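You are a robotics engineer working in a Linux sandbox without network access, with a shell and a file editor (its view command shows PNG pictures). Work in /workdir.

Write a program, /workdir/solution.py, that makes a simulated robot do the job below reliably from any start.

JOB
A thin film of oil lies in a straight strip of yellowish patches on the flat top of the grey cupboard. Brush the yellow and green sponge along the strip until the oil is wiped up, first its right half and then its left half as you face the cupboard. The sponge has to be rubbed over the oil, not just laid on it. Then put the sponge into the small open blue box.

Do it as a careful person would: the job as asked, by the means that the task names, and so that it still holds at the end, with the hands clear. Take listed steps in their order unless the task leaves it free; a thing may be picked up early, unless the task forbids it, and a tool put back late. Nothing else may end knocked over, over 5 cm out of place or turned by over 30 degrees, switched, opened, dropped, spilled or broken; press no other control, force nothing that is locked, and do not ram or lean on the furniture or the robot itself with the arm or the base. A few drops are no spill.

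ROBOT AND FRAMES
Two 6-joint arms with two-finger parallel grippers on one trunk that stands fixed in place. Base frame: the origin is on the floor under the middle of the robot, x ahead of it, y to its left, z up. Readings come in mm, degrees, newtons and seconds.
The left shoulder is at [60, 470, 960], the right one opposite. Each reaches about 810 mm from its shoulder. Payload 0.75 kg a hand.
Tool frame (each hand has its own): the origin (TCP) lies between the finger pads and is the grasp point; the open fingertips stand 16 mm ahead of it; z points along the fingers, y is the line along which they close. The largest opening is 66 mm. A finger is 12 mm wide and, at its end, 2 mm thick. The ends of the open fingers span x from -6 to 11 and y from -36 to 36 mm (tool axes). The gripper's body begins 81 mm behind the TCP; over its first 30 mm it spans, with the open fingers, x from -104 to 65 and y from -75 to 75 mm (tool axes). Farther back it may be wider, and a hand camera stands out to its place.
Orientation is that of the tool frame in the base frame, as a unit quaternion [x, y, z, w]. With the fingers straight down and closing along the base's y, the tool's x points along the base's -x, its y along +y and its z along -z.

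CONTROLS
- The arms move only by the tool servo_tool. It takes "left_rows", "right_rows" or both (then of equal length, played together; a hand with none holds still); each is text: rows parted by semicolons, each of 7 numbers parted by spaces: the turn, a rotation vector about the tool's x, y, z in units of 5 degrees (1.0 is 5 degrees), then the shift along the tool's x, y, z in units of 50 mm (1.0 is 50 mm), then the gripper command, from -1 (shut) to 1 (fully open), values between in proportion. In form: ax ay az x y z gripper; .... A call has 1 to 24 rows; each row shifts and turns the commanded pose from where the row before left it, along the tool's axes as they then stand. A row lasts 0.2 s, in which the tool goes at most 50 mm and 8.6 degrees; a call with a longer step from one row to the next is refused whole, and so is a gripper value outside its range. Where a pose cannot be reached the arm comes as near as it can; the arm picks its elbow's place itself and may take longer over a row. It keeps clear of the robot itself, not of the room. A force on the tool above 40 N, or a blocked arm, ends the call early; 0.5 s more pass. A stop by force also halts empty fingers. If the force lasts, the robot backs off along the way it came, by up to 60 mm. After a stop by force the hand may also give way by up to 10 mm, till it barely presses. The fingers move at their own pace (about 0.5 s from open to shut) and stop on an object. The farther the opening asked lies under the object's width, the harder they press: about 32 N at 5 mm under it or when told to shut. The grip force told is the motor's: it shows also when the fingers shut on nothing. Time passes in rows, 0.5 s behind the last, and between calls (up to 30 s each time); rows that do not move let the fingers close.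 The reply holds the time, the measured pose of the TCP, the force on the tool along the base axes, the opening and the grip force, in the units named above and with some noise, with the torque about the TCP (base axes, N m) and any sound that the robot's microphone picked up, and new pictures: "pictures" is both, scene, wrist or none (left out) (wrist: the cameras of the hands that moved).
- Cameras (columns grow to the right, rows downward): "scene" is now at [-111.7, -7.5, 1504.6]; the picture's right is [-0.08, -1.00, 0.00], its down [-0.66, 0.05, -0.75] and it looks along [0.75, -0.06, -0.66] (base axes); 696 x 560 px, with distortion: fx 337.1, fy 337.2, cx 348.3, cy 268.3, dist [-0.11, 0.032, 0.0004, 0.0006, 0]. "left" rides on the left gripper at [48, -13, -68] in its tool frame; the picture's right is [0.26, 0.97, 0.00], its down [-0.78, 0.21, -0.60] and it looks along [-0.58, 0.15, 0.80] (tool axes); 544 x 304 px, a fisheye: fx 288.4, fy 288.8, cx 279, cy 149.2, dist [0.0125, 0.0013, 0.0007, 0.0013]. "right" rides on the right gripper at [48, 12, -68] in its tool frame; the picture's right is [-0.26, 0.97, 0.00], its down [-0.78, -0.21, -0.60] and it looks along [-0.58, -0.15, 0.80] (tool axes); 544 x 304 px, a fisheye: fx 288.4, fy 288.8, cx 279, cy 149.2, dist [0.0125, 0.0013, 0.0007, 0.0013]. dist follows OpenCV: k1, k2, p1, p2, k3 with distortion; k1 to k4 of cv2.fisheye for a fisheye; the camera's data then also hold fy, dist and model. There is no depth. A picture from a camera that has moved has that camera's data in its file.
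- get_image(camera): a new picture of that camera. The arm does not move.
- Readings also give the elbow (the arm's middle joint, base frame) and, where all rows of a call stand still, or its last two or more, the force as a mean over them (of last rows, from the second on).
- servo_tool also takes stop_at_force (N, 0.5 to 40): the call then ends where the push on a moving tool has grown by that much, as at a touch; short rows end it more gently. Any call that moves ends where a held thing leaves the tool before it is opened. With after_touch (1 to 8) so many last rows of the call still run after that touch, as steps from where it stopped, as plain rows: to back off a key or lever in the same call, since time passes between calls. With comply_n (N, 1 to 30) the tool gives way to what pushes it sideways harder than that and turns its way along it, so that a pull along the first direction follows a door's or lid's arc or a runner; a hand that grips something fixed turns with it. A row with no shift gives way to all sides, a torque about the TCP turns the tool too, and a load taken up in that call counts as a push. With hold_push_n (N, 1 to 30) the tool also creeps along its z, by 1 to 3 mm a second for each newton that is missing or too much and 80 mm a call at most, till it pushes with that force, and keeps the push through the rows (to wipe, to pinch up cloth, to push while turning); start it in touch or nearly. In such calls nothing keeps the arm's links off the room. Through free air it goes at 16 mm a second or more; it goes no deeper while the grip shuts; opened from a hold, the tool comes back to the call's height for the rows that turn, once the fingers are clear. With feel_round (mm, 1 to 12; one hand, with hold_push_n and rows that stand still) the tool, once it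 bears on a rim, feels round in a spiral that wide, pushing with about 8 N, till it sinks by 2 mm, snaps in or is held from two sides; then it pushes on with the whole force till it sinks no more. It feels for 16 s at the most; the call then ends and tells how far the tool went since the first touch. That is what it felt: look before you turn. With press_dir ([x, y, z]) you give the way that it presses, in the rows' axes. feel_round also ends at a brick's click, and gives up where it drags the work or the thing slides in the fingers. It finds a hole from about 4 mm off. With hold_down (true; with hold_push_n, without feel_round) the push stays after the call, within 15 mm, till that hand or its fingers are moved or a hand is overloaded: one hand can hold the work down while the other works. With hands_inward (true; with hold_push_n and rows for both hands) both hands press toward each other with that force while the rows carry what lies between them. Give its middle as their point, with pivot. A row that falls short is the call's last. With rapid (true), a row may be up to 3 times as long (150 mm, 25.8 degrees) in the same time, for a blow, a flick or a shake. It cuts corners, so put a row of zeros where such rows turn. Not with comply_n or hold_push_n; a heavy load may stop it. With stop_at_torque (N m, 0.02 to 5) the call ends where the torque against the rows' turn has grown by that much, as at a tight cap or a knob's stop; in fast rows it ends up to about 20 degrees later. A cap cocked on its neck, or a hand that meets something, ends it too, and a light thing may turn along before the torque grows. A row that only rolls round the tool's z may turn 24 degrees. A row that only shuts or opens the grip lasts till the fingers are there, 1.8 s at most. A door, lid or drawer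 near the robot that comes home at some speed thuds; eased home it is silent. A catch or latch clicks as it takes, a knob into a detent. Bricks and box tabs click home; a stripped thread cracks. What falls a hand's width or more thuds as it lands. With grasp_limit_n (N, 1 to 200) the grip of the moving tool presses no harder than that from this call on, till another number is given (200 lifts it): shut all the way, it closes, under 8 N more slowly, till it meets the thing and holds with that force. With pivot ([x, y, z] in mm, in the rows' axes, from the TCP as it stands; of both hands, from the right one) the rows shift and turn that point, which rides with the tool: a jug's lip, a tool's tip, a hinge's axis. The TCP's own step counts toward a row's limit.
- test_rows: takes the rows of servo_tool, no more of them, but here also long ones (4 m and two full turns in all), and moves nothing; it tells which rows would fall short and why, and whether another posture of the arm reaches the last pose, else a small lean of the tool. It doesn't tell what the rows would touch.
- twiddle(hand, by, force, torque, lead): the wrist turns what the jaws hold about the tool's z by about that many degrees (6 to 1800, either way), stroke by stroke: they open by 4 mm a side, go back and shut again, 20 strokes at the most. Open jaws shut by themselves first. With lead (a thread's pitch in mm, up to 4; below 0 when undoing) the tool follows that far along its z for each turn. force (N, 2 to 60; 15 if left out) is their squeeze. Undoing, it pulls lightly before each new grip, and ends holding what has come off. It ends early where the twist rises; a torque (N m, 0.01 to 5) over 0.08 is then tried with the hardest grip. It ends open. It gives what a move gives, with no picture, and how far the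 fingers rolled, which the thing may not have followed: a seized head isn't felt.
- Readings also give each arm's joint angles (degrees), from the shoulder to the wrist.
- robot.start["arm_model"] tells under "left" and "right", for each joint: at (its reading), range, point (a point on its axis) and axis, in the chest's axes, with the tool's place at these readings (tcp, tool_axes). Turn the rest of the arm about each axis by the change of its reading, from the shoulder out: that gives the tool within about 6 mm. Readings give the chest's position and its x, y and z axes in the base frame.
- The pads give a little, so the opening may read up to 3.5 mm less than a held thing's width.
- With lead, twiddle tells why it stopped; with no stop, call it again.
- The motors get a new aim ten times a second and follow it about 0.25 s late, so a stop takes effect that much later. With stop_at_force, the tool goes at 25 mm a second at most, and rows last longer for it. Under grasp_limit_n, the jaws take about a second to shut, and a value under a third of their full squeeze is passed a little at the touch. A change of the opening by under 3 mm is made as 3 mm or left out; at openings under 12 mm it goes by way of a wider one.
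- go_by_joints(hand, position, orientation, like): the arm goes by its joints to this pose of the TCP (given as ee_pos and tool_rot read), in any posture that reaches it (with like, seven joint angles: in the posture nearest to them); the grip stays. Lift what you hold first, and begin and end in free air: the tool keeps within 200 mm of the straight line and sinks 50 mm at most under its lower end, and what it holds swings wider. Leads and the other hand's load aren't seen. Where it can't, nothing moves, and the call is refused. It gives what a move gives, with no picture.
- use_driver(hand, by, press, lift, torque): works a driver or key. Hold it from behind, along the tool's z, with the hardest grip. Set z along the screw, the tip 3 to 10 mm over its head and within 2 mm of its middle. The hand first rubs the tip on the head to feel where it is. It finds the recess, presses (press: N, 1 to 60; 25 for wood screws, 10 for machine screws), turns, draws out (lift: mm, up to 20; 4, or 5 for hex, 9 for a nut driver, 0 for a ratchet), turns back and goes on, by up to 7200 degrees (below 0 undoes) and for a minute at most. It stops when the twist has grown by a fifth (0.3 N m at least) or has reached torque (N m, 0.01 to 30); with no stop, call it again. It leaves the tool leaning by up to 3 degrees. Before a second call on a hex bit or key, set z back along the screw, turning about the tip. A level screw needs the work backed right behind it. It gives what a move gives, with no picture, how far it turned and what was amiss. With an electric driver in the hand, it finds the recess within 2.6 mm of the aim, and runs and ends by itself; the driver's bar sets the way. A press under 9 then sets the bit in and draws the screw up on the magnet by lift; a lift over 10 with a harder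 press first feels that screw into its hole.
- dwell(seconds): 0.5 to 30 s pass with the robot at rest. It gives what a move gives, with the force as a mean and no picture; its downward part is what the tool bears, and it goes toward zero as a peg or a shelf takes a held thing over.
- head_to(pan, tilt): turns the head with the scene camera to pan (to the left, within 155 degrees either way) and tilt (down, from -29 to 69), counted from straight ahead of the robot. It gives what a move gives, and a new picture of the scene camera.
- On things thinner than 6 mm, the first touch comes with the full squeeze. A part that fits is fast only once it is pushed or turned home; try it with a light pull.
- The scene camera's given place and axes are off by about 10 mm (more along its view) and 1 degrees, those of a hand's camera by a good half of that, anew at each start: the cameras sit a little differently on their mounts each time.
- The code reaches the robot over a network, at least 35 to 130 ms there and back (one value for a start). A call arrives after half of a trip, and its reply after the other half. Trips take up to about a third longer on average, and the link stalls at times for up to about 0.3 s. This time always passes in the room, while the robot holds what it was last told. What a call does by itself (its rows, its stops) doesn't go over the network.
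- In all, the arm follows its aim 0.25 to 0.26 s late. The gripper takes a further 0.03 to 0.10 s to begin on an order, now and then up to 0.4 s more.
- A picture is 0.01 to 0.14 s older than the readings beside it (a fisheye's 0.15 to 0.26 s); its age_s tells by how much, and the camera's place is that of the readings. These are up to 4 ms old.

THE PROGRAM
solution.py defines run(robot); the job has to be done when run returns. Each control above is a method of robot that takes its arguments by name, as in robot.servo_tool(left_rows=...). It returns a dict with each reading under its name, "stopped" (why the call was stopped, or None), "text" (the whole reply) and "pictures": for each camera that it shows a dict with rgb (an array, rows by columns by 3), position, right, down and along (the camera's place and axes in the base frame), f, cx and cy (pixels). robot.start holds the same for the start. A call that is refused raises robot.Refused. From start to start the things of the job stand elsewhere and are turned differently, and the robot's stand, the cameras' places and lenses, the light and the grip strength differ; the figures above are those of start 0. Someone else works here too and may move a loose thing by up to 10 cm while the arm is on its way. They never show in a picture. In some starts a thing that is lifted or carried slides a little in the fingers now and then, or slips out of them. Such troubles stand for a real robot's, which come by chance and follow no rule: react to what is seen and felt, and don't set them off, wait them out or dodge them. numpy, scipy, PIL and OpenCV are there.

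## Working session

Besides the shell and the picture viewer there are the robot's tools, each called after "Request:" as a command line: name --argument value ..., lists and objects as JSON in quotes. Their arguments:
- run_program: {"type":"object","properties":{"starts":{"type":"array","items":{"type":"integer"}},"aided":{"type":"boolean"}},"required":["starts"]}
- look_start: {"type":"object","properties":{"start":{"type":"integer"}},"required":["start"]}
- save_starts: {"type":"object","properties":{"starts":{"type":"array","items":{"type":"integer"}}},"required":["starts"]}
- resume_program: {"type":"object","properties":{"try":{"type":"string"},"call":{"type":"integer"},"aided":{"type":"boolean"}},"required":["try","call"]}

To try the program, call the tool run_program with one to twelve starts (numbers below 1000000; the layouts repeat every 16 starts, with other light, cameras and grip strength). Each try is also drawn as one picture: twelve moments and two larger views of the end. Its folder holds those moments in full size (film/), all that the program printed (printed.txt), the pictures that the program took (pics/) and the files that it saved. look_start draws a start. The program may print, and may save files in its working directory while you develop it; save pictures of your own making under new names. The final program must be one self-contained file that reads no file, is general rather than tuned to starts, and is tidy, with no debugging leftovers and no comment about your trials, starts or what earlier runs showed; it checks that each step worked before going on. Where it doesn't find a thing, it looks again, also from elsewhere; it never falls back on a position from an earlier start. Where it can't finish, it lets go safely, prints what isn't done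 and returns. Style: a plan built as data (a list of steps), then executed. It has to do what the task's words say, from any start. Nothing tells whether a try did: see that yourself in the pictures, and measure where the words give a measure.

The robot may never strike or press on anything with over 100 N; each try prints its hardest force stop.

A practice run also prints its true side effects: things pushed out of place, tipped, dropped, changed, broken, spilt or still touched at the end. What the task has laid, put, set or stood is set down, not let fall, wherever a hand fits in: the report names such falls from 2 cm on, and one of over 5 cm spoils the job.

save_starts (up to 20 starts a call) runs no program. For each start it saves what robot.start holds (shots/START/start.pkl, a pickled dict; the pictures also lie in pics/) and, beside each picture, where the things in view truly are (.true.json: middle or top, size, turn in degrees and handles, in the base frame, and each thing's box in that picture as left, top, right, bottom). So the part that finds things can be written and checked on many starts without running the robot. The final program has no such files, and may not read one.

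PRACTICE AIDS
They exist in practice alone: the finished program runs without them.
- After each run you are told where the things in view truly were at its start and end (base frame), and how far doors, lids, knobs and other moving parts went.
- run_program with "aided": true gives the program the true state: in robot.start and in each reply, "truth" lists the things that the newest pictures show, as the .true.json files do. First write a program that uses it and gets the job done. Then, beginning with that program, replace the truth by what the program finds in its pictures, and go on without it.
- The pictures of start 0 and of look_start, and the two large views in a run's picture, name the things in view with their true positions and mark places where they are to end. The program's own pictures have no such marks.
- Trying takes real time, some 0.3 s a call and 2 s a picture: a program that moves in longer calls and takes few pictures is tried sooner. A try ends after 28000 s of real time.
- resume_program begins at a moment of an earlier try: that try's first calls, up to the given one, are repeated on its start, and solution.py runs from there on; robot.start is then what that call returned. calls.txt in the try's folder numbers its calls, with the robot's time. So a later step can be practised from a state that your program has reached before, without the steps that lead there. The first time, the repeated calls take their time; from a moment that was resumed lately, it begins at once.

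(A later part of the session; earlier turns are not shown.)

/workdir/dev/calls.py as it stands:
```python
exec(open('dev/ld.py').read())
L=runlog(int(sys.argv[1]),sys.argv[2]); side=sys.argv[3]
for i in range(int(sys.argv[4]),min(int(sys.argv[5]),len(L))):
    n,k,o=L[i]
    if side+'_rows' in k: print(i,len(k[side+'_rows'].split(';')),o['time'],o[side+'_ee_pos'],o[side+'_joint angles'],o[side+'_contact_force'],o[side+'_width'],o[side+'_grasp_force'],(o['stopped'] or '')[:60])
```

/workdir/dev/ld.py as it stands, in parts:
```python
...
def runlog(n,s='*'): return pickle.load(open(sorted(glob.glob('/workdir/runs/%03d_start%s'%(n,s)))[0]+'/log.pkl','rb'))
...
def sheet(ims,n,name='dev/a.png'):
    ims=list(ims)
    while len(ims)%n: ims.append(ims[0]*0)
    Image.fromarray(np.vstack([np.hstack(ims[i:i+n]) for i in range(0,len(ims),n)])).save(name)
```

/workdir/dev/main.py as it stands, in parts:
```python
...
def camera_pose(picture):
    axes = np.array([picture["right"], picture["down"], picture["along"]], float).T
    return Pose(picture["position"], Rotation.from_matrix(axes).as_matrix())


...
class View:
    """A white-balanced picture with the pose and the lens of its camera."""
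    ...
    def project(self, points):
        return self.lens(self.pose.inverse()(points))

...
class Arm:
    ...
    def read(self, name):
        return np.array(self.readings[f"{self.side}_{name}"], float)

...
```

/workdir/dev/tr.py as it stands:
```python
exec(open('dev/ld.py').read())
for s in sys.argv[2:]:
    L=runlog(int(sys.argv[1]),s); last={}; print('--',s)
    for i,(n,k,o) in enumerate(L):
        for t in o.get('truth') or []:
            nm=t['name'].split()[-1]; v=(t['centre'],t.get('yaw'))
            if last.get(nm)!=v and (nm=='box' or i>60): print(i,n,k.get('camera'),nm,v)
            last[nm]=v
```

```bash
cd /workdir; python3 dev/tr.py 17 106 110 | awk '$1=="--"||($1>=66&&$1<90)||$4=="box"'; for s in 106 110; do grep -E "box|way|handover|skew|oil" runs/017_start$s/debug.txt | head -28; done;  python3 dev/calls.py 17 110 left 50 84; python3 dev/sheet.py 17/110 all 46:100
```

```text
-- 106
0 start None box ([619.0, 274.0, 940.0], -137.0)
13 servo_tool None box ([546.0, 272.0, 940.0], -134.0)
66 servo_tool None sponge ([442.0, 105.0, 932.0], None)
67 servo_tool None sponge ([450.0, -47.0, 978.0], None)
68 servo_tool None sponge ([416.0, -4.0, 1089.0], None)
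71 servo_tool None sponge ([535.0, 259.0, 1032.0], None)
72 servo_tool None sponge ([541.0, 259.0, 1034.0], None)
74 servo_tool None sponge ([538.0, 259.0, 1001.0], None)
75 servo_tool None sponge ([537.0, 258.0, 979.0], None)
76 servo_tool None sponge ([535.0, 258.0, 953.0], None)
77 servo_tool None sponge ([535.0, 257.0, 936.0], None)
77 servo_tool None box ([541.0, 273.0, 940.0], -136.0)
78 servo_tool None sponge ([533.0, 257.0, 937.0], None)
78 servo_tool None box ([534.0, 270.0, 940.0], -136.0)
79 servo_tool None sponge ([529.0, 257.0, 936.0], None)
79 servo_tool None box ([532.0, 272.0, 940.0], -136.0)
-- 110
0 start None box ([486.0, 256.0, 940.0], -79.0)
66 servo_tool None sponge ([483.0, 45.0, 928.0], None)
67 servo_tool None sponge ([475.0, 31.0, 955.0], None)
68 servo_tool None sponge ([436.0, 63.0, 1072.0], None)
69 get_image scene sponge ([436.0, 63.0, 1073.0], None)
71 servo_tool None sponge ([494.0, 248.0, 1050.0], None)
72 servo_tool None sponge ([494.0, 249.0, 1050.0], None)
73 servo_tool None sponge ([492.0, 248.0, 1046.0], None)
74 get_image scene sponge ([492.0, 248.0, 1045.0], None)
75 servo_tool None sponge ([490.0, 248.0, 1015.0], None)
76 servo_tool None sponge ([492.0, 247.0, 984.0], None)
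77 servo_tool None sponge ([492.0, 248.0, 960.0], None)
78 servo_tool None sponge ([490.0, 248.0, 942.0], None)
78 servo_tool None box ([482.0, 255.0, 940.0], -79.0)
79 servo_tool None sponge ([496.0, 246.0, 937.0], None)
80 servo_tool None sponge ([500.0, 246.0, 1029.0], None)
81 servo_tool None sponge ([300.0, 477.0, 1108.0], None)
82 servo_tool None sponge ([299.0, 478.0, 1107.0], None)
83 get_image scene sponge ([299.0, 477.0, 1107.0], None)
86 head_to None sponge ([298.0, 478.0, 1107.0], None)
87 get_image scene sponge ([299.0, 478.0, 1107.0], None)
88 head_to None sponge ([298.0, 478.0, 1107.0], None)
[0] == find the box and the oil
[6] found box box40 [568.2 250.9 940. ] hd -50.1 mis 0.47 ERR [-50.8 -23.1   0. ]
[8] close box40 [603.1 268.1 925.4] hd -45.7 mis 0.39 ERR [-15.9  -5.9 -14.6] tip [-110.  -119.1  137.6] slant [-6.9  1.5  4.5]
[9] shows box 2373 1852 0
[9] skew left [ 5.8 -4.1 -4.5] box40 [620.5 265.6 941.7] hd -50.1 mis 0.39 ERR [ 1.5 -8.4  1.7]
[11] close box40 [619.1 269.6 943.2] hd -50.1 mis 0.34 ERR [ 0.1 -4.4  3.2] tip [-77.1 -75.4  96.5] slant [-0.2 -0.6 -0. ]
[12] shows box 2142 1865 0
[12] skew left [ 6.2 -3.7 -4.5] box40 [618.7 270.8 942.8] hd -50.1 mis 0.34 ERR [-0.3 -3.2  2.8]
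[14] found box box40 [548.1 269.3 942.8] hd -42.8 mis 0.24 ERR [ 2.1 -2.7  2.8]
[15] found oil [[462, -75], [464, -24], [461, 26], [462, 77]]
[19] skew right [ 2.3  1.  -3.6] sponge15 [ 532.8 -198.8  914.3] hd 113.6 mis 0.24 ERR [-2.2  2.2 -1.7]
[37] shows box 2515 2280 0
[45] oil right 0.005 1.00
[48] handover [ 7.3 -9.1 17.5] [-0.8  1.3  3.1] 1.32
[50] handover [ 6.4 12.7 -7.5] [ 5.3 -3.7 -0.5] 2.04
[52] handover [-4.  13.3 -1. ] [-5.4  8.5 10.1] 1.87
[58] shows box 2504 2046 0
[69] oil left 0.009 1.00
[69] == put the sponge into the box and take the hands away
[70] found box box40 [549.1 270.5 940.8] hd -43.8 mis 0.26 ERR [ 3.1 -1.5  0.8]
[70] way 0.41 (0, 42, -8, 8, 0)
[73] shows box 2489 1935 0
[81] found box box40 [535.1 270.5 940.8] hd -45.9 mis 0.29 ERR [ 3.1 -1.5  0.8]
[82] >> Done: the oil is wiped up and the sponge is in the box.
[0] == find the box and the oil
[6] found box box40 [501.8 274.6 940. ] hd 10.5 mis 0.29 ERR [15.8 18.6  0. ]
[8] close box40 [487.4 260.9 940.7] hd 14.7 mis 0.41 ERR [1.4 4.9 0.7] tip [-81.1  54.2 135.9] slant [ 0.8 -1.3  4.2]
[9] shows box 2303 2264 0
[9] skew left [-1.4  0.5 -4.2] box40 [482.2 251.8 939.6] hd 10.5 mis 0.41 ERR [-3.8 -4.2 -0.4]
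[11] close box40 [483.8 251.6 939.4] hd 10.0 mis 0.40 ERR [-2.2 -4.4 -0.6] tip [-91.4  33.  109.4] slant [ 0.4  0.4 -0.5]
[12] shows box 2418 2044 0
[12] skew left [-1.4 -0.1 -3.7] box40 [485.  251.8 940.2] hd 10.5 mis 0.40 ERR [-1.  -4.2  0.2]
[14] found box box40 [485.7 252.4 940.2] hd 10.7 mis 0.31 ERR [-0.3 -3.6  0.2]
[15] found oil [[460, -24], [462, 26], [459, 75], [460, 127]]
[19] skew right [ 1.2 -2.   3. ] sponge15 [ 494.  -188.1  915.7] hd 105.8 mis 0.37 ERR [-1.   1.9 -0.3]
[38] shows box 2441 2271 0
[46] oil right 0.013 1.00
[49] handover [ 2.7 -9.3 -8.8] [-2.2 -0.5 -4.1] 1.25
[51] handover [-5.7  0.5  4.5] [ 0.8  2.3 -0.1] 1.51
[53] handover [ 2.5 -0.1  2.1] [-0.9 -1.  -1.4] 1.91
[59] shows box 2441 2280 0
[69] oil left 0.013 1.00
[69] == put the sponge into the box and take the hands away
[70] found box box40 [485.5 253.1 940.2] hd 10.7 mis 0.32 ERR [-0.5 -2.9  0.2]
[70] way 6.82 (180, 42, 0, 0, 4)
[74] shows box 2439 1951 0
[83] found box box40 [481.2 251.8 940.2] hd 11.0 mis 0.31 ERR [-0.8 -3.2  0.2]
[84] == put the sponge into the box and take the hands away
[103] >> Setback in 'put the sponge into the box and take the hands away': the sponge is nowhere to be seen
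[104] found box box40 [481.2 252.  940.2] hd 10.5 mis 0.26 ERR [-0.8 -3.   0.2]
[105] == put the sponge into the box and take the hands away
[124] >> Setback in 'put the sponge into the box and take the hands away': the sponge is nowhere to be seen
50 10 89.4 [422.3, 57.7, 1093.6] [36.1, 13.5, 0.0, 81.5, 48.0, 53.5, -20.1] [-9.8, 9.1, -2.9] 66.1 0.0 
52 7 91.8 [421.5, 26.3, 1068.6] [39.6, 18.6, 0.0, 77.8, 45.5, 51.7, -17.3] [-12.8, 12.5, -3.0] 66.1 0.1 
54 5 94.4 [422.1, 25.7, 1069.0] [39.6, 18.7, 0.0, 77.7, 45.6, 51.5, -17.5] [-14.0, 11.1, 0.0] 15.6 10.9 
58 11 107.4 [418.7, 73.3, 1101.8] [50.3, 20.9, 0.0, 56.6, -6.7, 79.2, 10.1] [-4.3, 6.4, -2.5] 15.6 10.8 
60 8 116.7 [432.6, 60.3, 977.6] [50.0, 24.4, 0.0, 74.9, -7.5, 57.5, 12.4] [2.4, -2.1, 7.4] 15.6 10.1 
61 24 122.4 [442.9, 139.8, 950.0] [50.0, 25.0, 0.0, 79.7, -25.9, 68.5, 78.3] [-13.2, 9.5, 2.6] 16.0 9.4 
62 24 127.8 [424.6, 127.3, 946.7] [52.5, 23.2, 0.0, 83.4, -26.4, 65.2, 75.6] [-8.3, 12.2, 0.8] 15.6 8.2 
63 24 133.2 [456.3, 38.4, 947.8] [49.7, 31.7, 0.0, 68.9, -8.1, 55.2, 13.2] [-13.1, 17.0, -1.9] 15.2 8.2 
64 24 138.6 [445.0, 138.9, 949.9] [50.0, 25.4, 0.0, 79.2, -26.1, 68.5, 78.1] [-14.1, 11.8, 1.6] 15.6 8.8 
65 24 144.0 [425.7, 126.5, 949.5] [52.3, 23.1, 0.0, 83.0, -26.0, 65.4, 74.7] [-10.1, 12.8, 0.2] 15.6 8.5 
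66 24 149.4 [457.3, 39.5, 947.0] [49.5, 31.9, 0.0, 68.6, -7.9, 55.5, 12.6] [-15.4, 16.4, -1.6] 15.2 8.1 
67 6 151.2 [455.8, 39.7, 983.5] [49.4, 30.6, 0.0, 63.8, -6.7, 61.7, 11.3] [1.3, -0.1, -9.5] 15.6 8.9 
68 8 153.4 [417.2, 72.1, 1100.9] [50.6, 21.0, 0.0, 56.7, -6.9, 79.1, 10.6] [2.5, -1.4, -7.4] 15.6 9.3 
71 24 162.7 [500.0, 257.6, 1080.1] [19.8, 24.0, 0.0, 53.9, 14.9, 97.0, -145.1] [-17.6, 5.4, -8.8] 15.6 8.7 
72 2 163.7 [500.1, 257.9, 1080.1] [19.7, 24.0, 0.0, 53.9, 15.0, 97.1, -145.2] [-19.4, 6.3, -10.8] 15.6 9.0 
73 2 164.7 [499.0, 257.5, 1076.1] [19.8, 24.1, 0.0, 54.6, 14.9, 96.8, -145.5] [17.2, -5.8, 8.2] 15.6 8.9 
75 7 166.8 [499.4, 256.3, 1044.0] [20.2, 28.1, 0.0, 54.1, 14.5, 98.9, -144.1] [-16.3, 6.2, -6.0] 15.6 8.7 
76 6 168.6 [503.4, 254.6, 1013.1] [20.2, 31.3, 0.0, 54.8, 14.4, 98.3, -144.5] [-4.6, 1.8, 1.6] 15.6 9.4 
77 6 170.4 [504.3, 255.0, 988.8] [20.2, 33.7, 0.0, 55.5, 14.0, 97.9, -144.5] [-6.1, 2.6, 1.8] 15.6 8.4 
78 5 172.0 [503.9, 254.2, 967.4] [20.4, 36.4, 0.0, 55.2, 14.1, 98.4, -143.7] [-21.9, 8.8, -5.0] 15.6 9.2 
79 5 173.8 [503.8, 254.0, 967.4] [20.4, 36.4, 0.0, 55.1, 14.1, 98.5, -143.7] [-21.5, 8.0, -4.6] 39.5 0.1 
80 17 177.8 [498.2, 259.8, 1072.7] [19.5, 24.0, 0.0, 55.3, 15.3, 96.9, -145.6] [16.6, -6.8, 3.0] 39.5 0.1 
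81 24 183.3 [300.1, 468.3, 1157.9] [1.2, -19.7, 0.0, 91.2, -1.1, 108.3, 4.4] [13.2, -1.9, 7.7] 39.5 0.0 
82 1 184.1 [300.0, 468.4, 1157.8] [1.2, -19.7, 0.0, 91.2, -1.1, 108.3, 4.4] [11.9, -1.5, 7.7] 39.5 0.0 
```

View /workdir/dev/a.png

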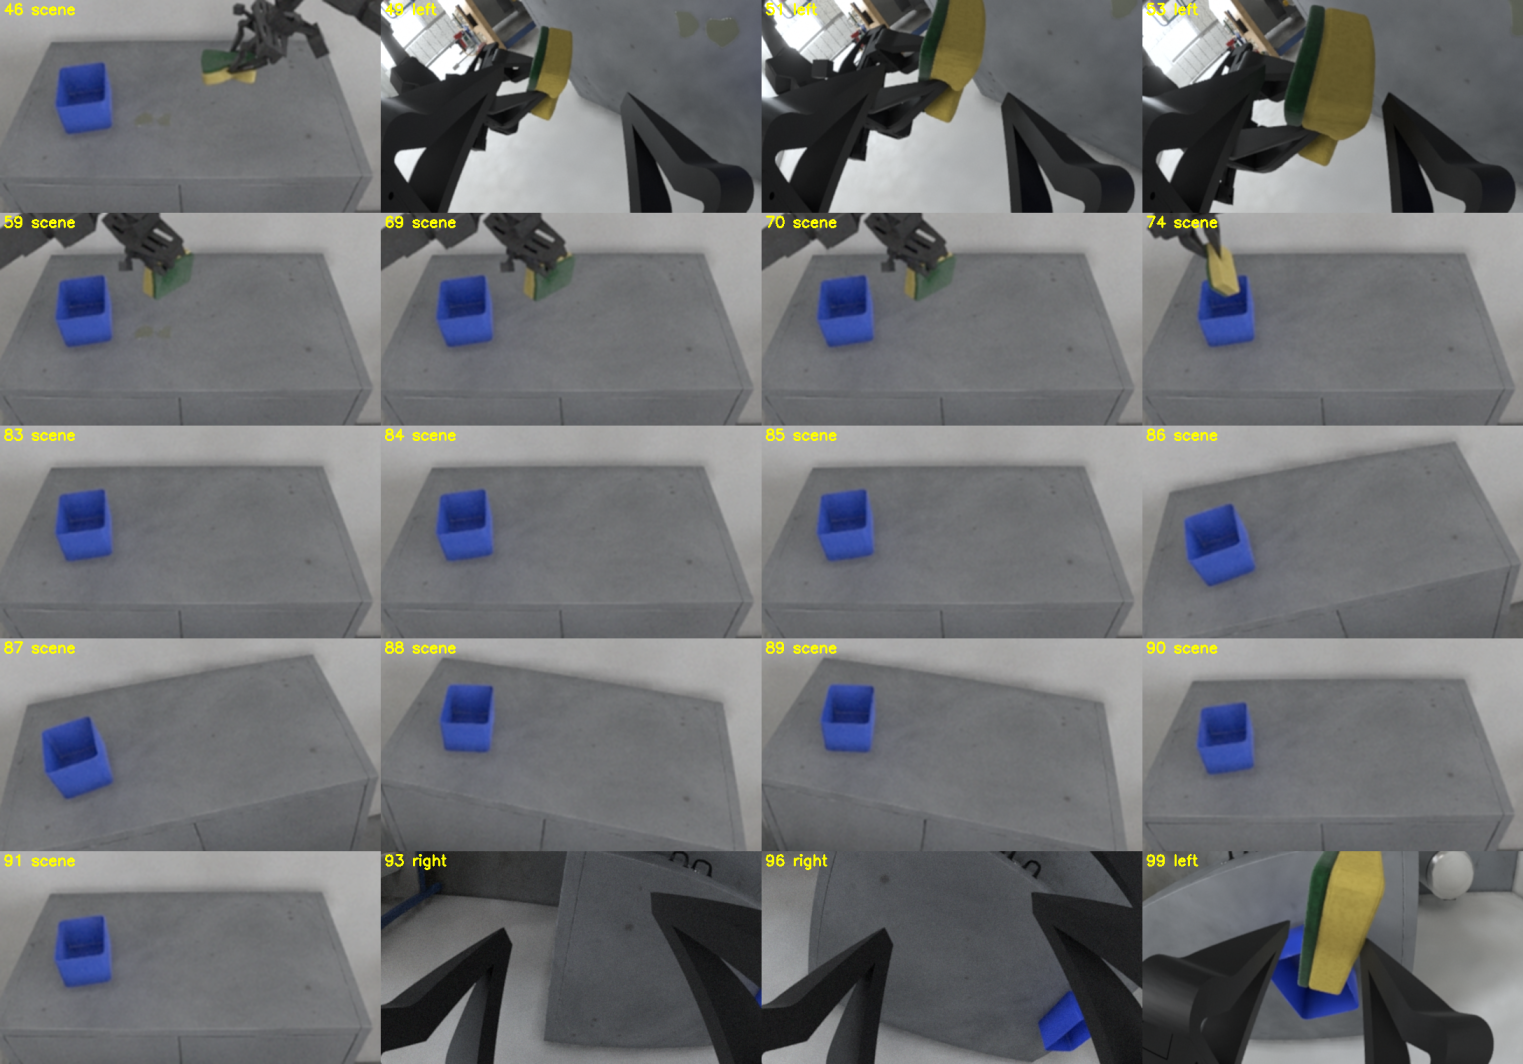

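```bash
cd /workdir; python3 - <<'E'
exec(open('dev/ld.py').read())
L=runlog(17,110); ims=[]
for i in (99,102):
    ims.append(cv2.resize((255*(L[i][2]['pictures']['left']['rgb'][:,130:434]/255)**.6).astype(np.uint8),None,fx=2,fy=2,interpolation=cv2.INTER_CUBIC))
for i in (89,):
    p=L[i][2]['pictures']['scene']; v=View(p,camera_pose(p)); c=v.project([299,478,1130.])
    im=cv2.getRectSubPix(p['rgb'],(152,152),(float(c[0]),float(c[1]))); ims.append(cv2.resize((255*(im/255)**.6).astype(np.uint8),None,fx=4,fy=4,interpolation=cv2.INTER_CUBIC))
L=runlog(17,106)
for i in (48,50,52):
    ims.append(cv2.resize((255*(L[i][2]['pictures']['left']['rgb'][:,130:434]/255)**.6).astype(np.uint8),None,fx=2,fy=2,interpolation=cv2.INTER_CUBIC))
sheet(ims,3)
E
grep -h handover runs/017*/debug.txt
```

```text
[48] handover [ 6.4 -0.7  2.7] [ 3.5 -1.3 -2.1] 1.30
[50] handover [-2.7 -0.8 -1.8] [ 2.2  0.4 -0.9] 1.49
[52] handover [-1.5 -1.8 -0.8] [-1.9  0.5 -0.3] 1.75
[50] handover [ 13.2 -11.9  20.2] [0.2 0.1 4.1] 1.02
[52] handover [-2.6  7.6 -6.3] [ 3.3 -0.6 -4.7] 1.89
[54] handover [-7.7 -1.4  4.4] [-4.2  2.1  0.1] 1.71
[48] handover [ 7.3 -9.1 17.5] [-0.8  1.3  3.1] 1.32
[50] handover [ 6.4 12.7 -7.5] [ 5.3 -3.7 -0.5] 2.04
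[52] handover [-4.  13.3 -1. ] [-5.4  8.5 10.1] 1.87
[50] handover [6.  1.7 2.4] [ 3.5 -8.7 -4.2] 1.30
[52] handover [-6.   3.4 -2.1] [6.4 4.3 1.7] 1.59
[54] handover [-5.  -2.5 -1.1] [ 0.3  1.5 -0.5] 1.76
[49] handover [ -5.5   5.6 -10.6] [ 1.6  0.1 -1.6] 1.41
[51] handover [-0.7  0.1  1.5] [ 0.9  1.5 -2.3] 1.49
[53] handover [-2.3 -1.9  2.3] [-0.5  0.6 -0.7] 1.71
[49] handover [ 2.7 -9.3 -8.8] [-2.2 -0.5 -4.1] 1.25
[51] handover [-5.7  0.5  4.5] [ 0.8  2.3 -0.1] 1.51
[53] handover [ 2.5 -0.1  2.1] [-0.9 -1.  -1.4] 1.91
[48] handover [ -6.2   1.3 -20.8] [-0.   2.2 -2.1] 1.21
[50] handover [-3.1 -0.3  4. ] [-0.4  0.3 -0.8] 1.50
[52] handover [ 2.1  0.4 -0.2] [-2.1  0.6 -1. ] 1.65
[48] handover [ 6.1 -2.1  9.6] [-1.8  1.3 -0. ] 1.21
[50] handover [-4.9 -1.3  1.2] [ 1.3  1.5 -1. ] 1.42
[52] handover [-0.9 -1.5  1.4] [-0.5  0.6 -1.6] 1.77
[49] handover [ 3.6 -3.1 -0.6] [ 3.3  0.9 -1.6] 1.25
[51] handover [-1.8  2.3 -0.9] [ 4.2 -0.1 -0.9] 1.69
[53] handover [-1.9 -3.2  0.1] [-2.   1.  -0.7] 1.78
[49] handover [ 5.3 -3.7 -4.3] [1.  4.3 4.1] 1.14
[51] handover [-3.4 -2.9  5. ] [ 2.2 -1.3 -4.2] 1.60
[53] handover [ 0.5 -1.   1.2] [-1.5  0.6 -2. ] 1.80
[50] handover [ -3.3   5.4 -11.6] [ 1.7 -1.7 -2.6] 1.32
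[52] handover [-4.  -0.1  3.9] [ 2.1  3.2 -0.4] 1.53
[54] handover [-0.9 -0.8  0.7] [ 0.5  0.6 -1.3] 1.75
[50] handover [ 5.6 -2.6  2. ] [ 0.2  1.6 -1.5] 1.17
[52] handover [-4.2 -0.4  2.2] [ 1.4  1.8 -0.5] 1.54
[54] handover [-0.7 -0.5  0.5] [-0.7  0.6 -0.6] 1.84
```

View /workdir/dev/a.png

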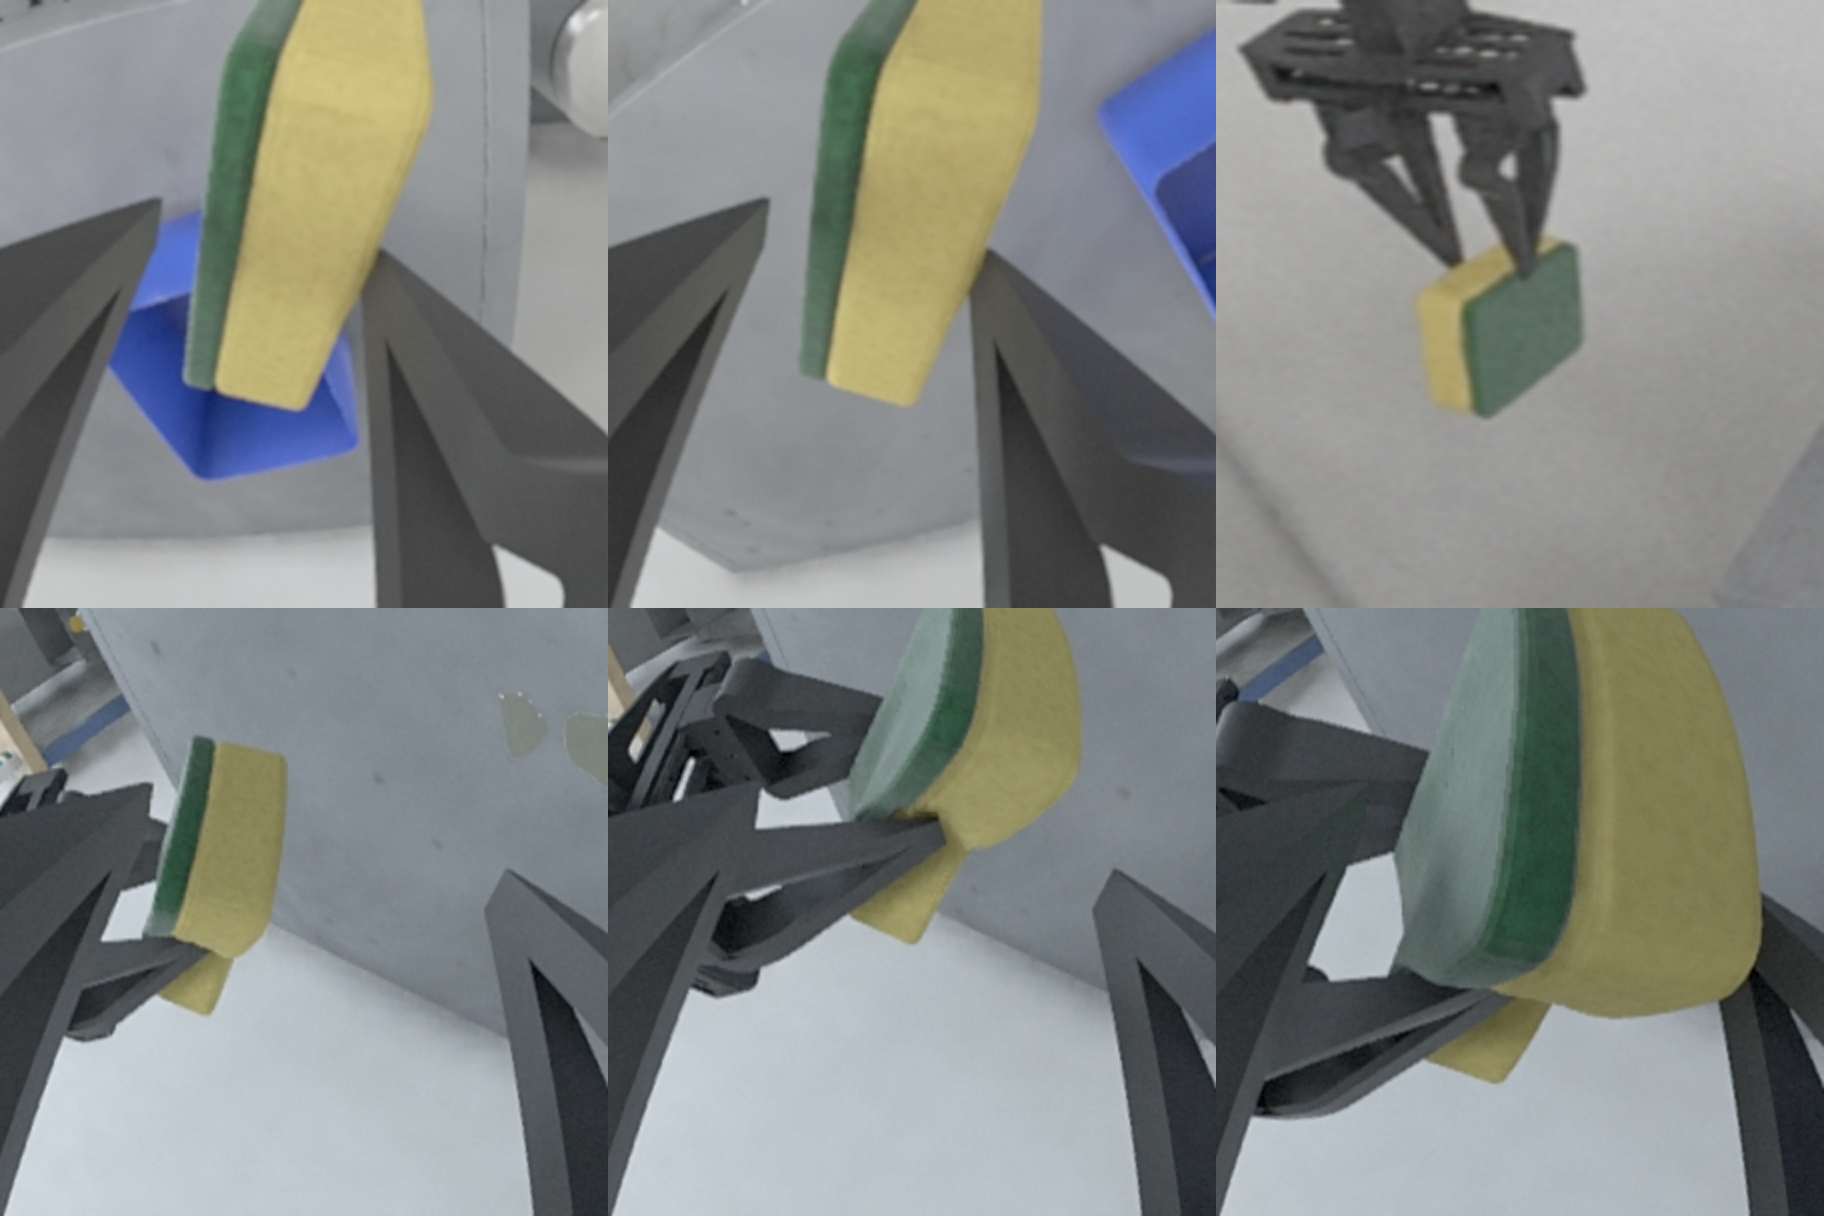

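```bash
cd /workdir; ls; ls dev; wc -l dev/main.py; sed -n 1,330p dev/main.py
```

```text
dev
pics
runs
shots
solution.py
start0
a.png
b.png
calls.py
cam.py
core1.py
e1.py
e2.py
e3.py
e4.py
e5.py
e6.py
e7.py
e8.py
e9.py
ed.py
ends.py
fing.py
g0.py
g1.py
h1.py
h2.py
ld.py
lib0.py
m0.png
m1.png
m2.png
m3.png
main.py
main_v1.py
montage.py
sheet.py
t1.py
t10.py
t11.py
t12.py
t13.py
t14.py
t15.py
t16.py
t17.py
t18.py
t2.py
t3.py
t4.py
t5.py
t6.py
t7.py
t8.py
t9.py
tops.png
tr.py
v.py
vis0.py
953 dev/main.py
"""Wipe a strip of oil off the cupboard with the sponge, then put the sponge into the blue box.

The right hand takes the sponge across its width and wipes the right half. The left hand takes it
over across its thickness, which leaves the fingers room to open inside the box, wipes the left
half and stands it in the box. Lengths are in mm, angles in degrees and forces in N.
"""
import re
from collections import namedtuple
from itertools import product

import cv2
import numpy as np
from scipy.ndimage import map_coordinates, median_filter
from scipy.optimize import least_squares
from scipy.spatial.transform import Rotation


class Setback(Exception):
    """An action did not go as meant; its step may be tried again."""


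# ---------------------------------------------------------------- geometry

UP = np.array([0.0, 0.0, 1.0])


def turn(vector):
    return cv2.Rodrigues(np.radians(np.array(vector, float)))[0]


def rx(angle):
    return turn([angle, 0, 0])


def ry(angle):
    return turn([0, angle, 0])


def rz(angle):
    return turn([0, 0, angle])


def unit(v):
    return v / (np.linalg.norm(v, axis=-1, keepdims=True) + 1e-12)


def bearing(v):
    return np.degrees(np.arctan2(v[1], v[0]))


class Pose:
    """A frame with origin p and axes R. Calling it maps points out of that frame."""

    def __init__(self, p=(0, 0, 0), R=np.eye(3)):
        self.p, self.R = np.array(p, float), R

    def __matmul__(self, other):
        return Pose(self.p + self.R @ other.p, self.R @ other.R)

    def __call__(self, points):
        return np.asarray(points, float) @ self.R.T + self.p

    def inverse(self):
        return Pose(-self.R.T @ self.p, self.R.T)

    def moved(self, shift):
        return Pose(self.p + shift, self.R)

    def turned(self, R, pivot):
        return Pose(pivot + R @ (self.p - pivot), R @ self.R)

    def level(self):
        return Pose(self.p, rz(bearing(self.R[:, 0])))

    def swing_to(self, other):
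        return Rotation.from_matrix(self.R.T @ other.R).as_rotvec(degrees=True)

    def gap(self, other):
        return np.linalg.norm(other.p - self.p), np.linalg.norm(self.swing_to(other))

    def toward(self, other, share):
        return Pose(self.p + share * (other.p - self.p), self.R @ turn(share * self.swing_to(other)))

    def steps_to(self, other, longest, widest):
        distance, angle = self.gap(other)
        count = int(max(distance / longest, angle / widest)) + 1
        return [self.toward(other, (i + 1) / count) for i in range(count)]


class Block:
    """The shape of a thing: a block with rounded corners, about its middle, with z up."""

    def __init__(self, name, size, radius, bevel=0.0, lying=np.eye(3)):
        half, arc, corner = np.array(size) / 2, np.radians(np.linspace(0, 90, 5)), []
        for slope in np.radians([0, 45, 90] if bevel else [0]):
            r = radius - bevel * (1 - np.cos(slope))
            corner += [half + [r * np.cos(a) - radius, r * np.sin(a) - radius, bevel * (np.sin(slope) - 1)]
                       for a in arc]
        self.name = name
        self.points = np.vstack([np.array(corner) * signs for signs in product((-1, 1), repeat=3)]) @ lying.T
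        self.half = self.points.max(0)
        self.lattice = np.array(list(product(np.linspace(-1, 1, 5), repeat=3))) * self.half


# ---------------------------------------------------------------- the things and the hands

CUPBOARD_HEIGHT = 900.0
BOX_WALL = 3.0
BOX = Block("box", (130, 100, 80), 7)
FLAT, ON_SIDE, ON_END = SPONGE = [Block("sponge", (94, 64, 31), 7.4, 1.5, lying)
                                  for lying in (np.eye(3), rx(90), ry(90))]

FULL_OPENING = 66.0
FINGERTIP = np.array([5.0, 0.0, 15.3])
# Edges of a finger as its hand's camera sees them: from, to (y from the pad outward), samples.
FINGER_EDGES = [((14.95, 12.9, -10.0), (9.85, 2.0, 15.3), 20),
                ((9.8, 0.0, 15.3), (0.0, 0.0, 15.3), 12),
                ((0.0, 0.0, 15.3), (-13.9, 3.66, -25.0), 20)]
# Cross-sections of a finger: z, least x, greatest x, thickness.
FINGER_SECTIONS = [(16, 0, 10, 2), (3, -4, 13, 8), (-10, -9, 15, 13), (-22, -13, 17, 17),
                   (-35, -17, 19, 20), (-50, -20, 20, 20), (-65, -20, 20, 20)]
# The gripper's rail, its camera and the bracket opposite the camera.
HAND_BODY = np.array([*product((-30, 30), range(-75, 76, 30), (-81, -130)),
                      *product((42, 65), (-24, 0, 24), (-64, -88)),
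                      *product((-104, -65), (-24, 0, 24), (-95, -140))], float)


def pointing(tip, tilt, camera_ahead=False, roll=0.0):
    """The tool's pose with its fingertips at tip, pointing down and by tilt toward +x."""
    R = rx(-roll) @ ry(180 - tilt) @ rz(180 * camera_ahead)
    return Pose(tip - R @ FINGERTIP, R)


# How each hand holds the sponge: the way it lies, the tool's pose in its frame, the opening.
Grasp = namedtuple("Grasp", "block hold opening")
GRASPS = {"right": Grasp(FLAT, pointing([0, 0, -5], 35, True), 35.0),
          "left": Grasp(ON_SIDE, pointing([-18, 0, 6], 25), 14.0)}
# The sponge is as wide as the open hand, so the rolled hand lowers one finger beside it, moves
# over until the other finger is past the far side, and straightens: tip y, tip z, roll, pace.
ROLL_IN = [(5, 51, 11, 20), (5, 33, 11, 6), (5, 19, 11, 4), (-2, 19, 11, 2), (-3.5, 11, 0, 2.5)]
HANDOVER = Pose([430, 0, 160], rz(139) @ ry(12) @ rx(-53))
FLAT_TO_SIDE = Pose(R=rz(180) @ rx(-90))
# How each hand wipes: the sponge's angle to the strip, how far its middle overruns the first and
# the last patch, how deep it is pressed, and its sway in its own axes. The soft sponge trails the
# hand; swaying at the end of a stroke lets it catch up.
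Stroke = namedtuple("Stroke", "angle before beyond press sway")
STROKES = {"right": Stroke(0, 50, -2, 4, (0, 5, 0)), "left": Stroke(-135, 45, 48, 9, (16, 0, 0))}
ROUNDS_PER_WIPE = 4
RELEASE_OPENING = 40.0


# ---------------------------------------------------------------- vision

OIL_CELL = 2.5
Sighting = namedtuple("Sighting", "block pose misfit")


def camera_pose(picture):
    axes = np.array([picture["right"], picture["down"], picture["along"]], float).T
    return Pose(picture["position"], Rotation.from_matrix(axes).as_matrix())


def sample(image, uv):
    return map_coordinates(image, [uv[..., 1], uv[..., 0]], order=1, mode="nearest")


def sharpest(images, uv, across, reach):
    """Slide each point along its direction onto the sharpest edge within reach."""
    step = across[:, None]
    probe = uv[:, None] + step * np.arange(-reach, reach, 0.1)[:, None]
    contrast = sum((sample(image, probe + step) - sample(image, probe - step))**2 for image in images)
    return probe[np.arange(len(uv)), contrast.argmax(1)]


def grown(mask, pixels):
    return cv2.dilate(mask.astype(np.uint8), np.ones((2 * pixels + 1,) * 2, np.uint8)) > 0


class View:
    """A white-balanced picture with the pose and the lens of its camera."""

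    def __init__(self, picture, pose):
        self.pose = pose
        self.fisheye = picture.get("model") == "fisheye"
        self.K = np.array([[picture["f"], 0, picture["cx"]],
                           [0, picture.get("fy", picture["f"]), picture["cy"]], [0, 0, 1.0]])
        self.dist = np.array(picture.get("dist", np.zeros(5)), float)
        self.rgb = cv2.GaussianBlur(np.asarray(picture["rgb"], np.float32), (0, 0), 0.9)
        some = self.rgb[::4, ::4].reshape(-1, 3)
        grey = some[(some.min(1) > 45) & (some.min(1) > 0.72 * some.max(1)) & (some.max(1) < 245)]
        if len(grey) > 100:
            self.rgb /= np.median(grey / grey.mean(1, keepdims=True), axis=0)

    def lens(self, X):
        k = self.dist
        if self.fisheye:
            r = np.hypot(X[..., 0], X[..., 1]) + 1e-12
            t = np.arctan2(r, X[..., 2])
            scale = t * (1 + k[0] * t**2 + k[1] * t**4 + k[2] * t**6 + k[3] * t**8) / r
            x, y = X[..., 0] * scale, X[..., 1] * scale
        else:
            depth = np.maximum(X[..., 2], 1.0)
            a, b = X[..., 0] / depth, X[..., 1] / depth
            r = a * a + b * b
            scale = 1 + k[0] * r + k[1] * r**2 + k[4] * r**3
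            x = a * scale + 2 * k[2] * a * b + k[3] * (r + 2 * a * a)
            y = b * scale + k[2] * (r + 2 * b * b) + 2 * k[3] * a * b
        return np.stack([self.K[0, 0] * x + self.K[0, 2], self.K[1, 1] * y + self.K[1, 2]], -1)

    def project(self, points):
        return self.lens(self.pose.inverse()(points))

    def rays(self, uv):
        model = cv2.fisheye if self.fisheye else cv2
        xy = model.undistortPoints(np.array(uv, float).reshape(-1, 1, 2), self.K, self.dist)[:, 0]
        return unit(np.c_[xy, np.ones(len(xy))] @ self.pose.R.T)

    def at_height(self, uv, z):
        rays = self.rays(uv)
        return self.pose.p + rays * (z - self.pose.p[2]) / np.minimum(rays[:, 2:], -1e-3)

    def in_frame(self, uv):
        return ((uv > 3) & (uv < np.array(self.rgb.shape[1::-1]) - 4)).all(-1)

    def tint(self, name):
        """How strongly each pixel has the thing's colours."""
        r, g, b = np.moveaxis(self.rgb, 2, 0)
        return (b - np.maximum(r, g)) / (b + 12) if name == "box" else (g - b) / (g + 12)

    def mask(self, name):
        r, g, tint = self.rgb[..., 0], self.rgb[..., 1], self.tint(name)
        if name == "box":
            found = tint > 0.33
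        else:
            found = ((tint > 0.12) & (g - r > 0.12 * (g + 12))) | ((tint > 0.26) & (r < 1.3 * g))
        found = cv2.morphologyEx(found.astype(np.uint8), cv2.MORPH_CLOSE, np.ones((3, 3)))
        return cv2.morphologyEx(found, cv2.MORPH_OPEN, np.ones((3, 3)))

    def outlines(self, name, darkest=0.55):
        """Edge points of the largest regions in the thing's colours, but for those against the dark."""
        contours, _ = cv2.findContours(self.mask(name), cv2.RETR_EXTERNAL, cv2.CHAIN_APPROX_NONE)
        tint, light = self.tint(name), self.rgb.max(2)
        for contour in sorted(contours, key=cv2.contourArea, reverse=True)[:6]:
            uv = contour[:, 0].astype(float)
            outward = unit(np.roll(uv, -3, 0) - np.roll(uv, 3, 0))[:, ::-1] * [-1, 1]
            beside = sample(light, uv + 4 * outward)
            usable = self.in_frame(uv) & (beside >= darkest * np.percentile(beside, 75))
            edge = sharpest([tint], uv, outward, 2.4)[usable]
            if len(edge) >= 40:
                yield edge[::1 + len(edge) // 300]

    def silhouette(self, points):
        drawn = np.zeros(self.rgb.shape[:2], np.uint8)
        uv = np.clip(self.project(points), -5000, 5000).round().astype(np.int32)
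        return cv2.fillConvexPoly(drawn, cv2.convexHull(uv), 1) > 0

    def shows(self, name, points, least):
        """Whether the thing's colours fill that share of the points' silhouette and stay within it."""
        mask, inside = self.mask(name), self.silhouette(points)
        filled, strayed = mask[inside].sum(), mask[grown(inside, 20) & ~grown(inside, 2)].sum()
        debug('shows', name, int(inside.sum()), int(filled), int(strayed))
        return filled > least * inside.sum() and strayed < 0.01 * inside.sum()


def fit_block(view, edge, block, guess, doubt, pivot, first_turns=((0, 0, 0),)):
    """Fit a block's silhouette to edge points, starting from each of the turns about the pivot.
    doubt tells how unsure the guess is: in three shifts and in three turns."""
    rays = view.rays(edge)
    ahead = unit(rays.mean(0))
    side = unit(np.cross(view.pose.R[:, 1], ahead))
    axes = np.c_[side, np.cross(ahead, side), ahead]

    def flat(X):
        X = X @ axes
        return X[:, :2] / np.maximum(X[:, 2:], 0.05 * np.linalg.norm(X, axis=1, keepdims=True)) * view.K[0, 0]

    def pose(x):
        return guess.moved(x[:3]).turned(turn(x[3:]), pivot)

    def outside(x):
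        points = flat(pose(x)(block.points) - view.pose.p)
        hull = points[cv2.convexHull(points.astype(np.float32), returnPoints=False)[:, 0]]
        normals = unit(np.roll(hull, -1, 0) - hull)[:, ::-1] * [1, -1]
        return (seen @ normals.T - (hull * normals).sum(1)).max(1)

    def cost(x, scale):
        d = outside(x)
        return scale * np.r_[np.sign(d) * np.sqrt(np.log1p((d / scale)**2) * 100 / len(d)), x / doubt]

    def refined(x):
        for scale in (4.0, 1.0):
            x = least_squares(cost, x, args=(scale,), max_nfev=30, ftol=1e-4, x_scale=5.0).x
        return x

    seen = flat(rays)
    best = min((refined(np.r_[0.0, 0, 0, angles]) for angles in first_turns),
               key=lambda x: np.linalg.norm(cost(x, 1.0)))
    return Sighting(block, pose(best), np.minimum(np.abs(outside(best)), 3).mean())


def find_block(view, blocks, top):
    """The best sighting of one of the blocks resting on the cupboard's top, or None."""
    sightings, mask = [], view.mask(blocks[0].name)
    for edge, block in product(view.outlines(blocks[0].name), blocks):
        height = top + block.half[2]
        middle = view.at_height(edge.mean(0), height)[0]
        size = np.ptp(edge, axis=0).max() / np.ptp(view.project(middle + block.points), axis=0).max()
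        if not (200 < middle[0] < 850 and abs(middle[1]) < 620 and 0.4 < size < 2.5):
            continue
        fit = fit_block(view, edge, block, Pose(middle), [500, 500, 5, 1, 1, 500], middle,
                        [UP * heading for heading in (-45, 0, 45, 90)])
        filled = mask[view.silhouette(fit.pose(block.points))]
        if fit.misfit < 1.2 and abs(fit.pose.p[2] - height) < 50 and filled.sum() > 0.55 * len(filled):
            resting = Pose(view.at_height(view.project(fit.pose.p), height)[0], fit.pose.level().R)
            sightings.append(fit._replace(pose=resting))
    return min(sightings, key=lambda sighting: sighting.misfit, default=None)


def oil_map(view, top):
    """Points on the top, how much yellower each is than its surroundings, and which are in view."""
    x, y = np.mgrid[250:800:OIL_CELL, -450:550:OIL_CELL]
    points = np.dstack([x, y, np.full(x.shape, top)])
    uv = view.project(points)
    r, g, b = (sample(c, uv) + 5 for c in np.moveaxis(view.rgb, 2, 0))
    covered = grown(view.mask("sponge") | view.mask("box"), 3)
    bare = view.in_frame(uv) & (sample(covered.astype(float), uv) == 0) & (g > 0.5 * np.median(g))
    yellow = cv2.GaussianBlur(np.log((r + g) / 2 / b) * bare, (0, 0), 1.6)
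    yellow -= cv2.resize(median_filter(yellow[::4, ::4], 11), yellow.shape[::-1])
    return points, yellow * bare, bare
```

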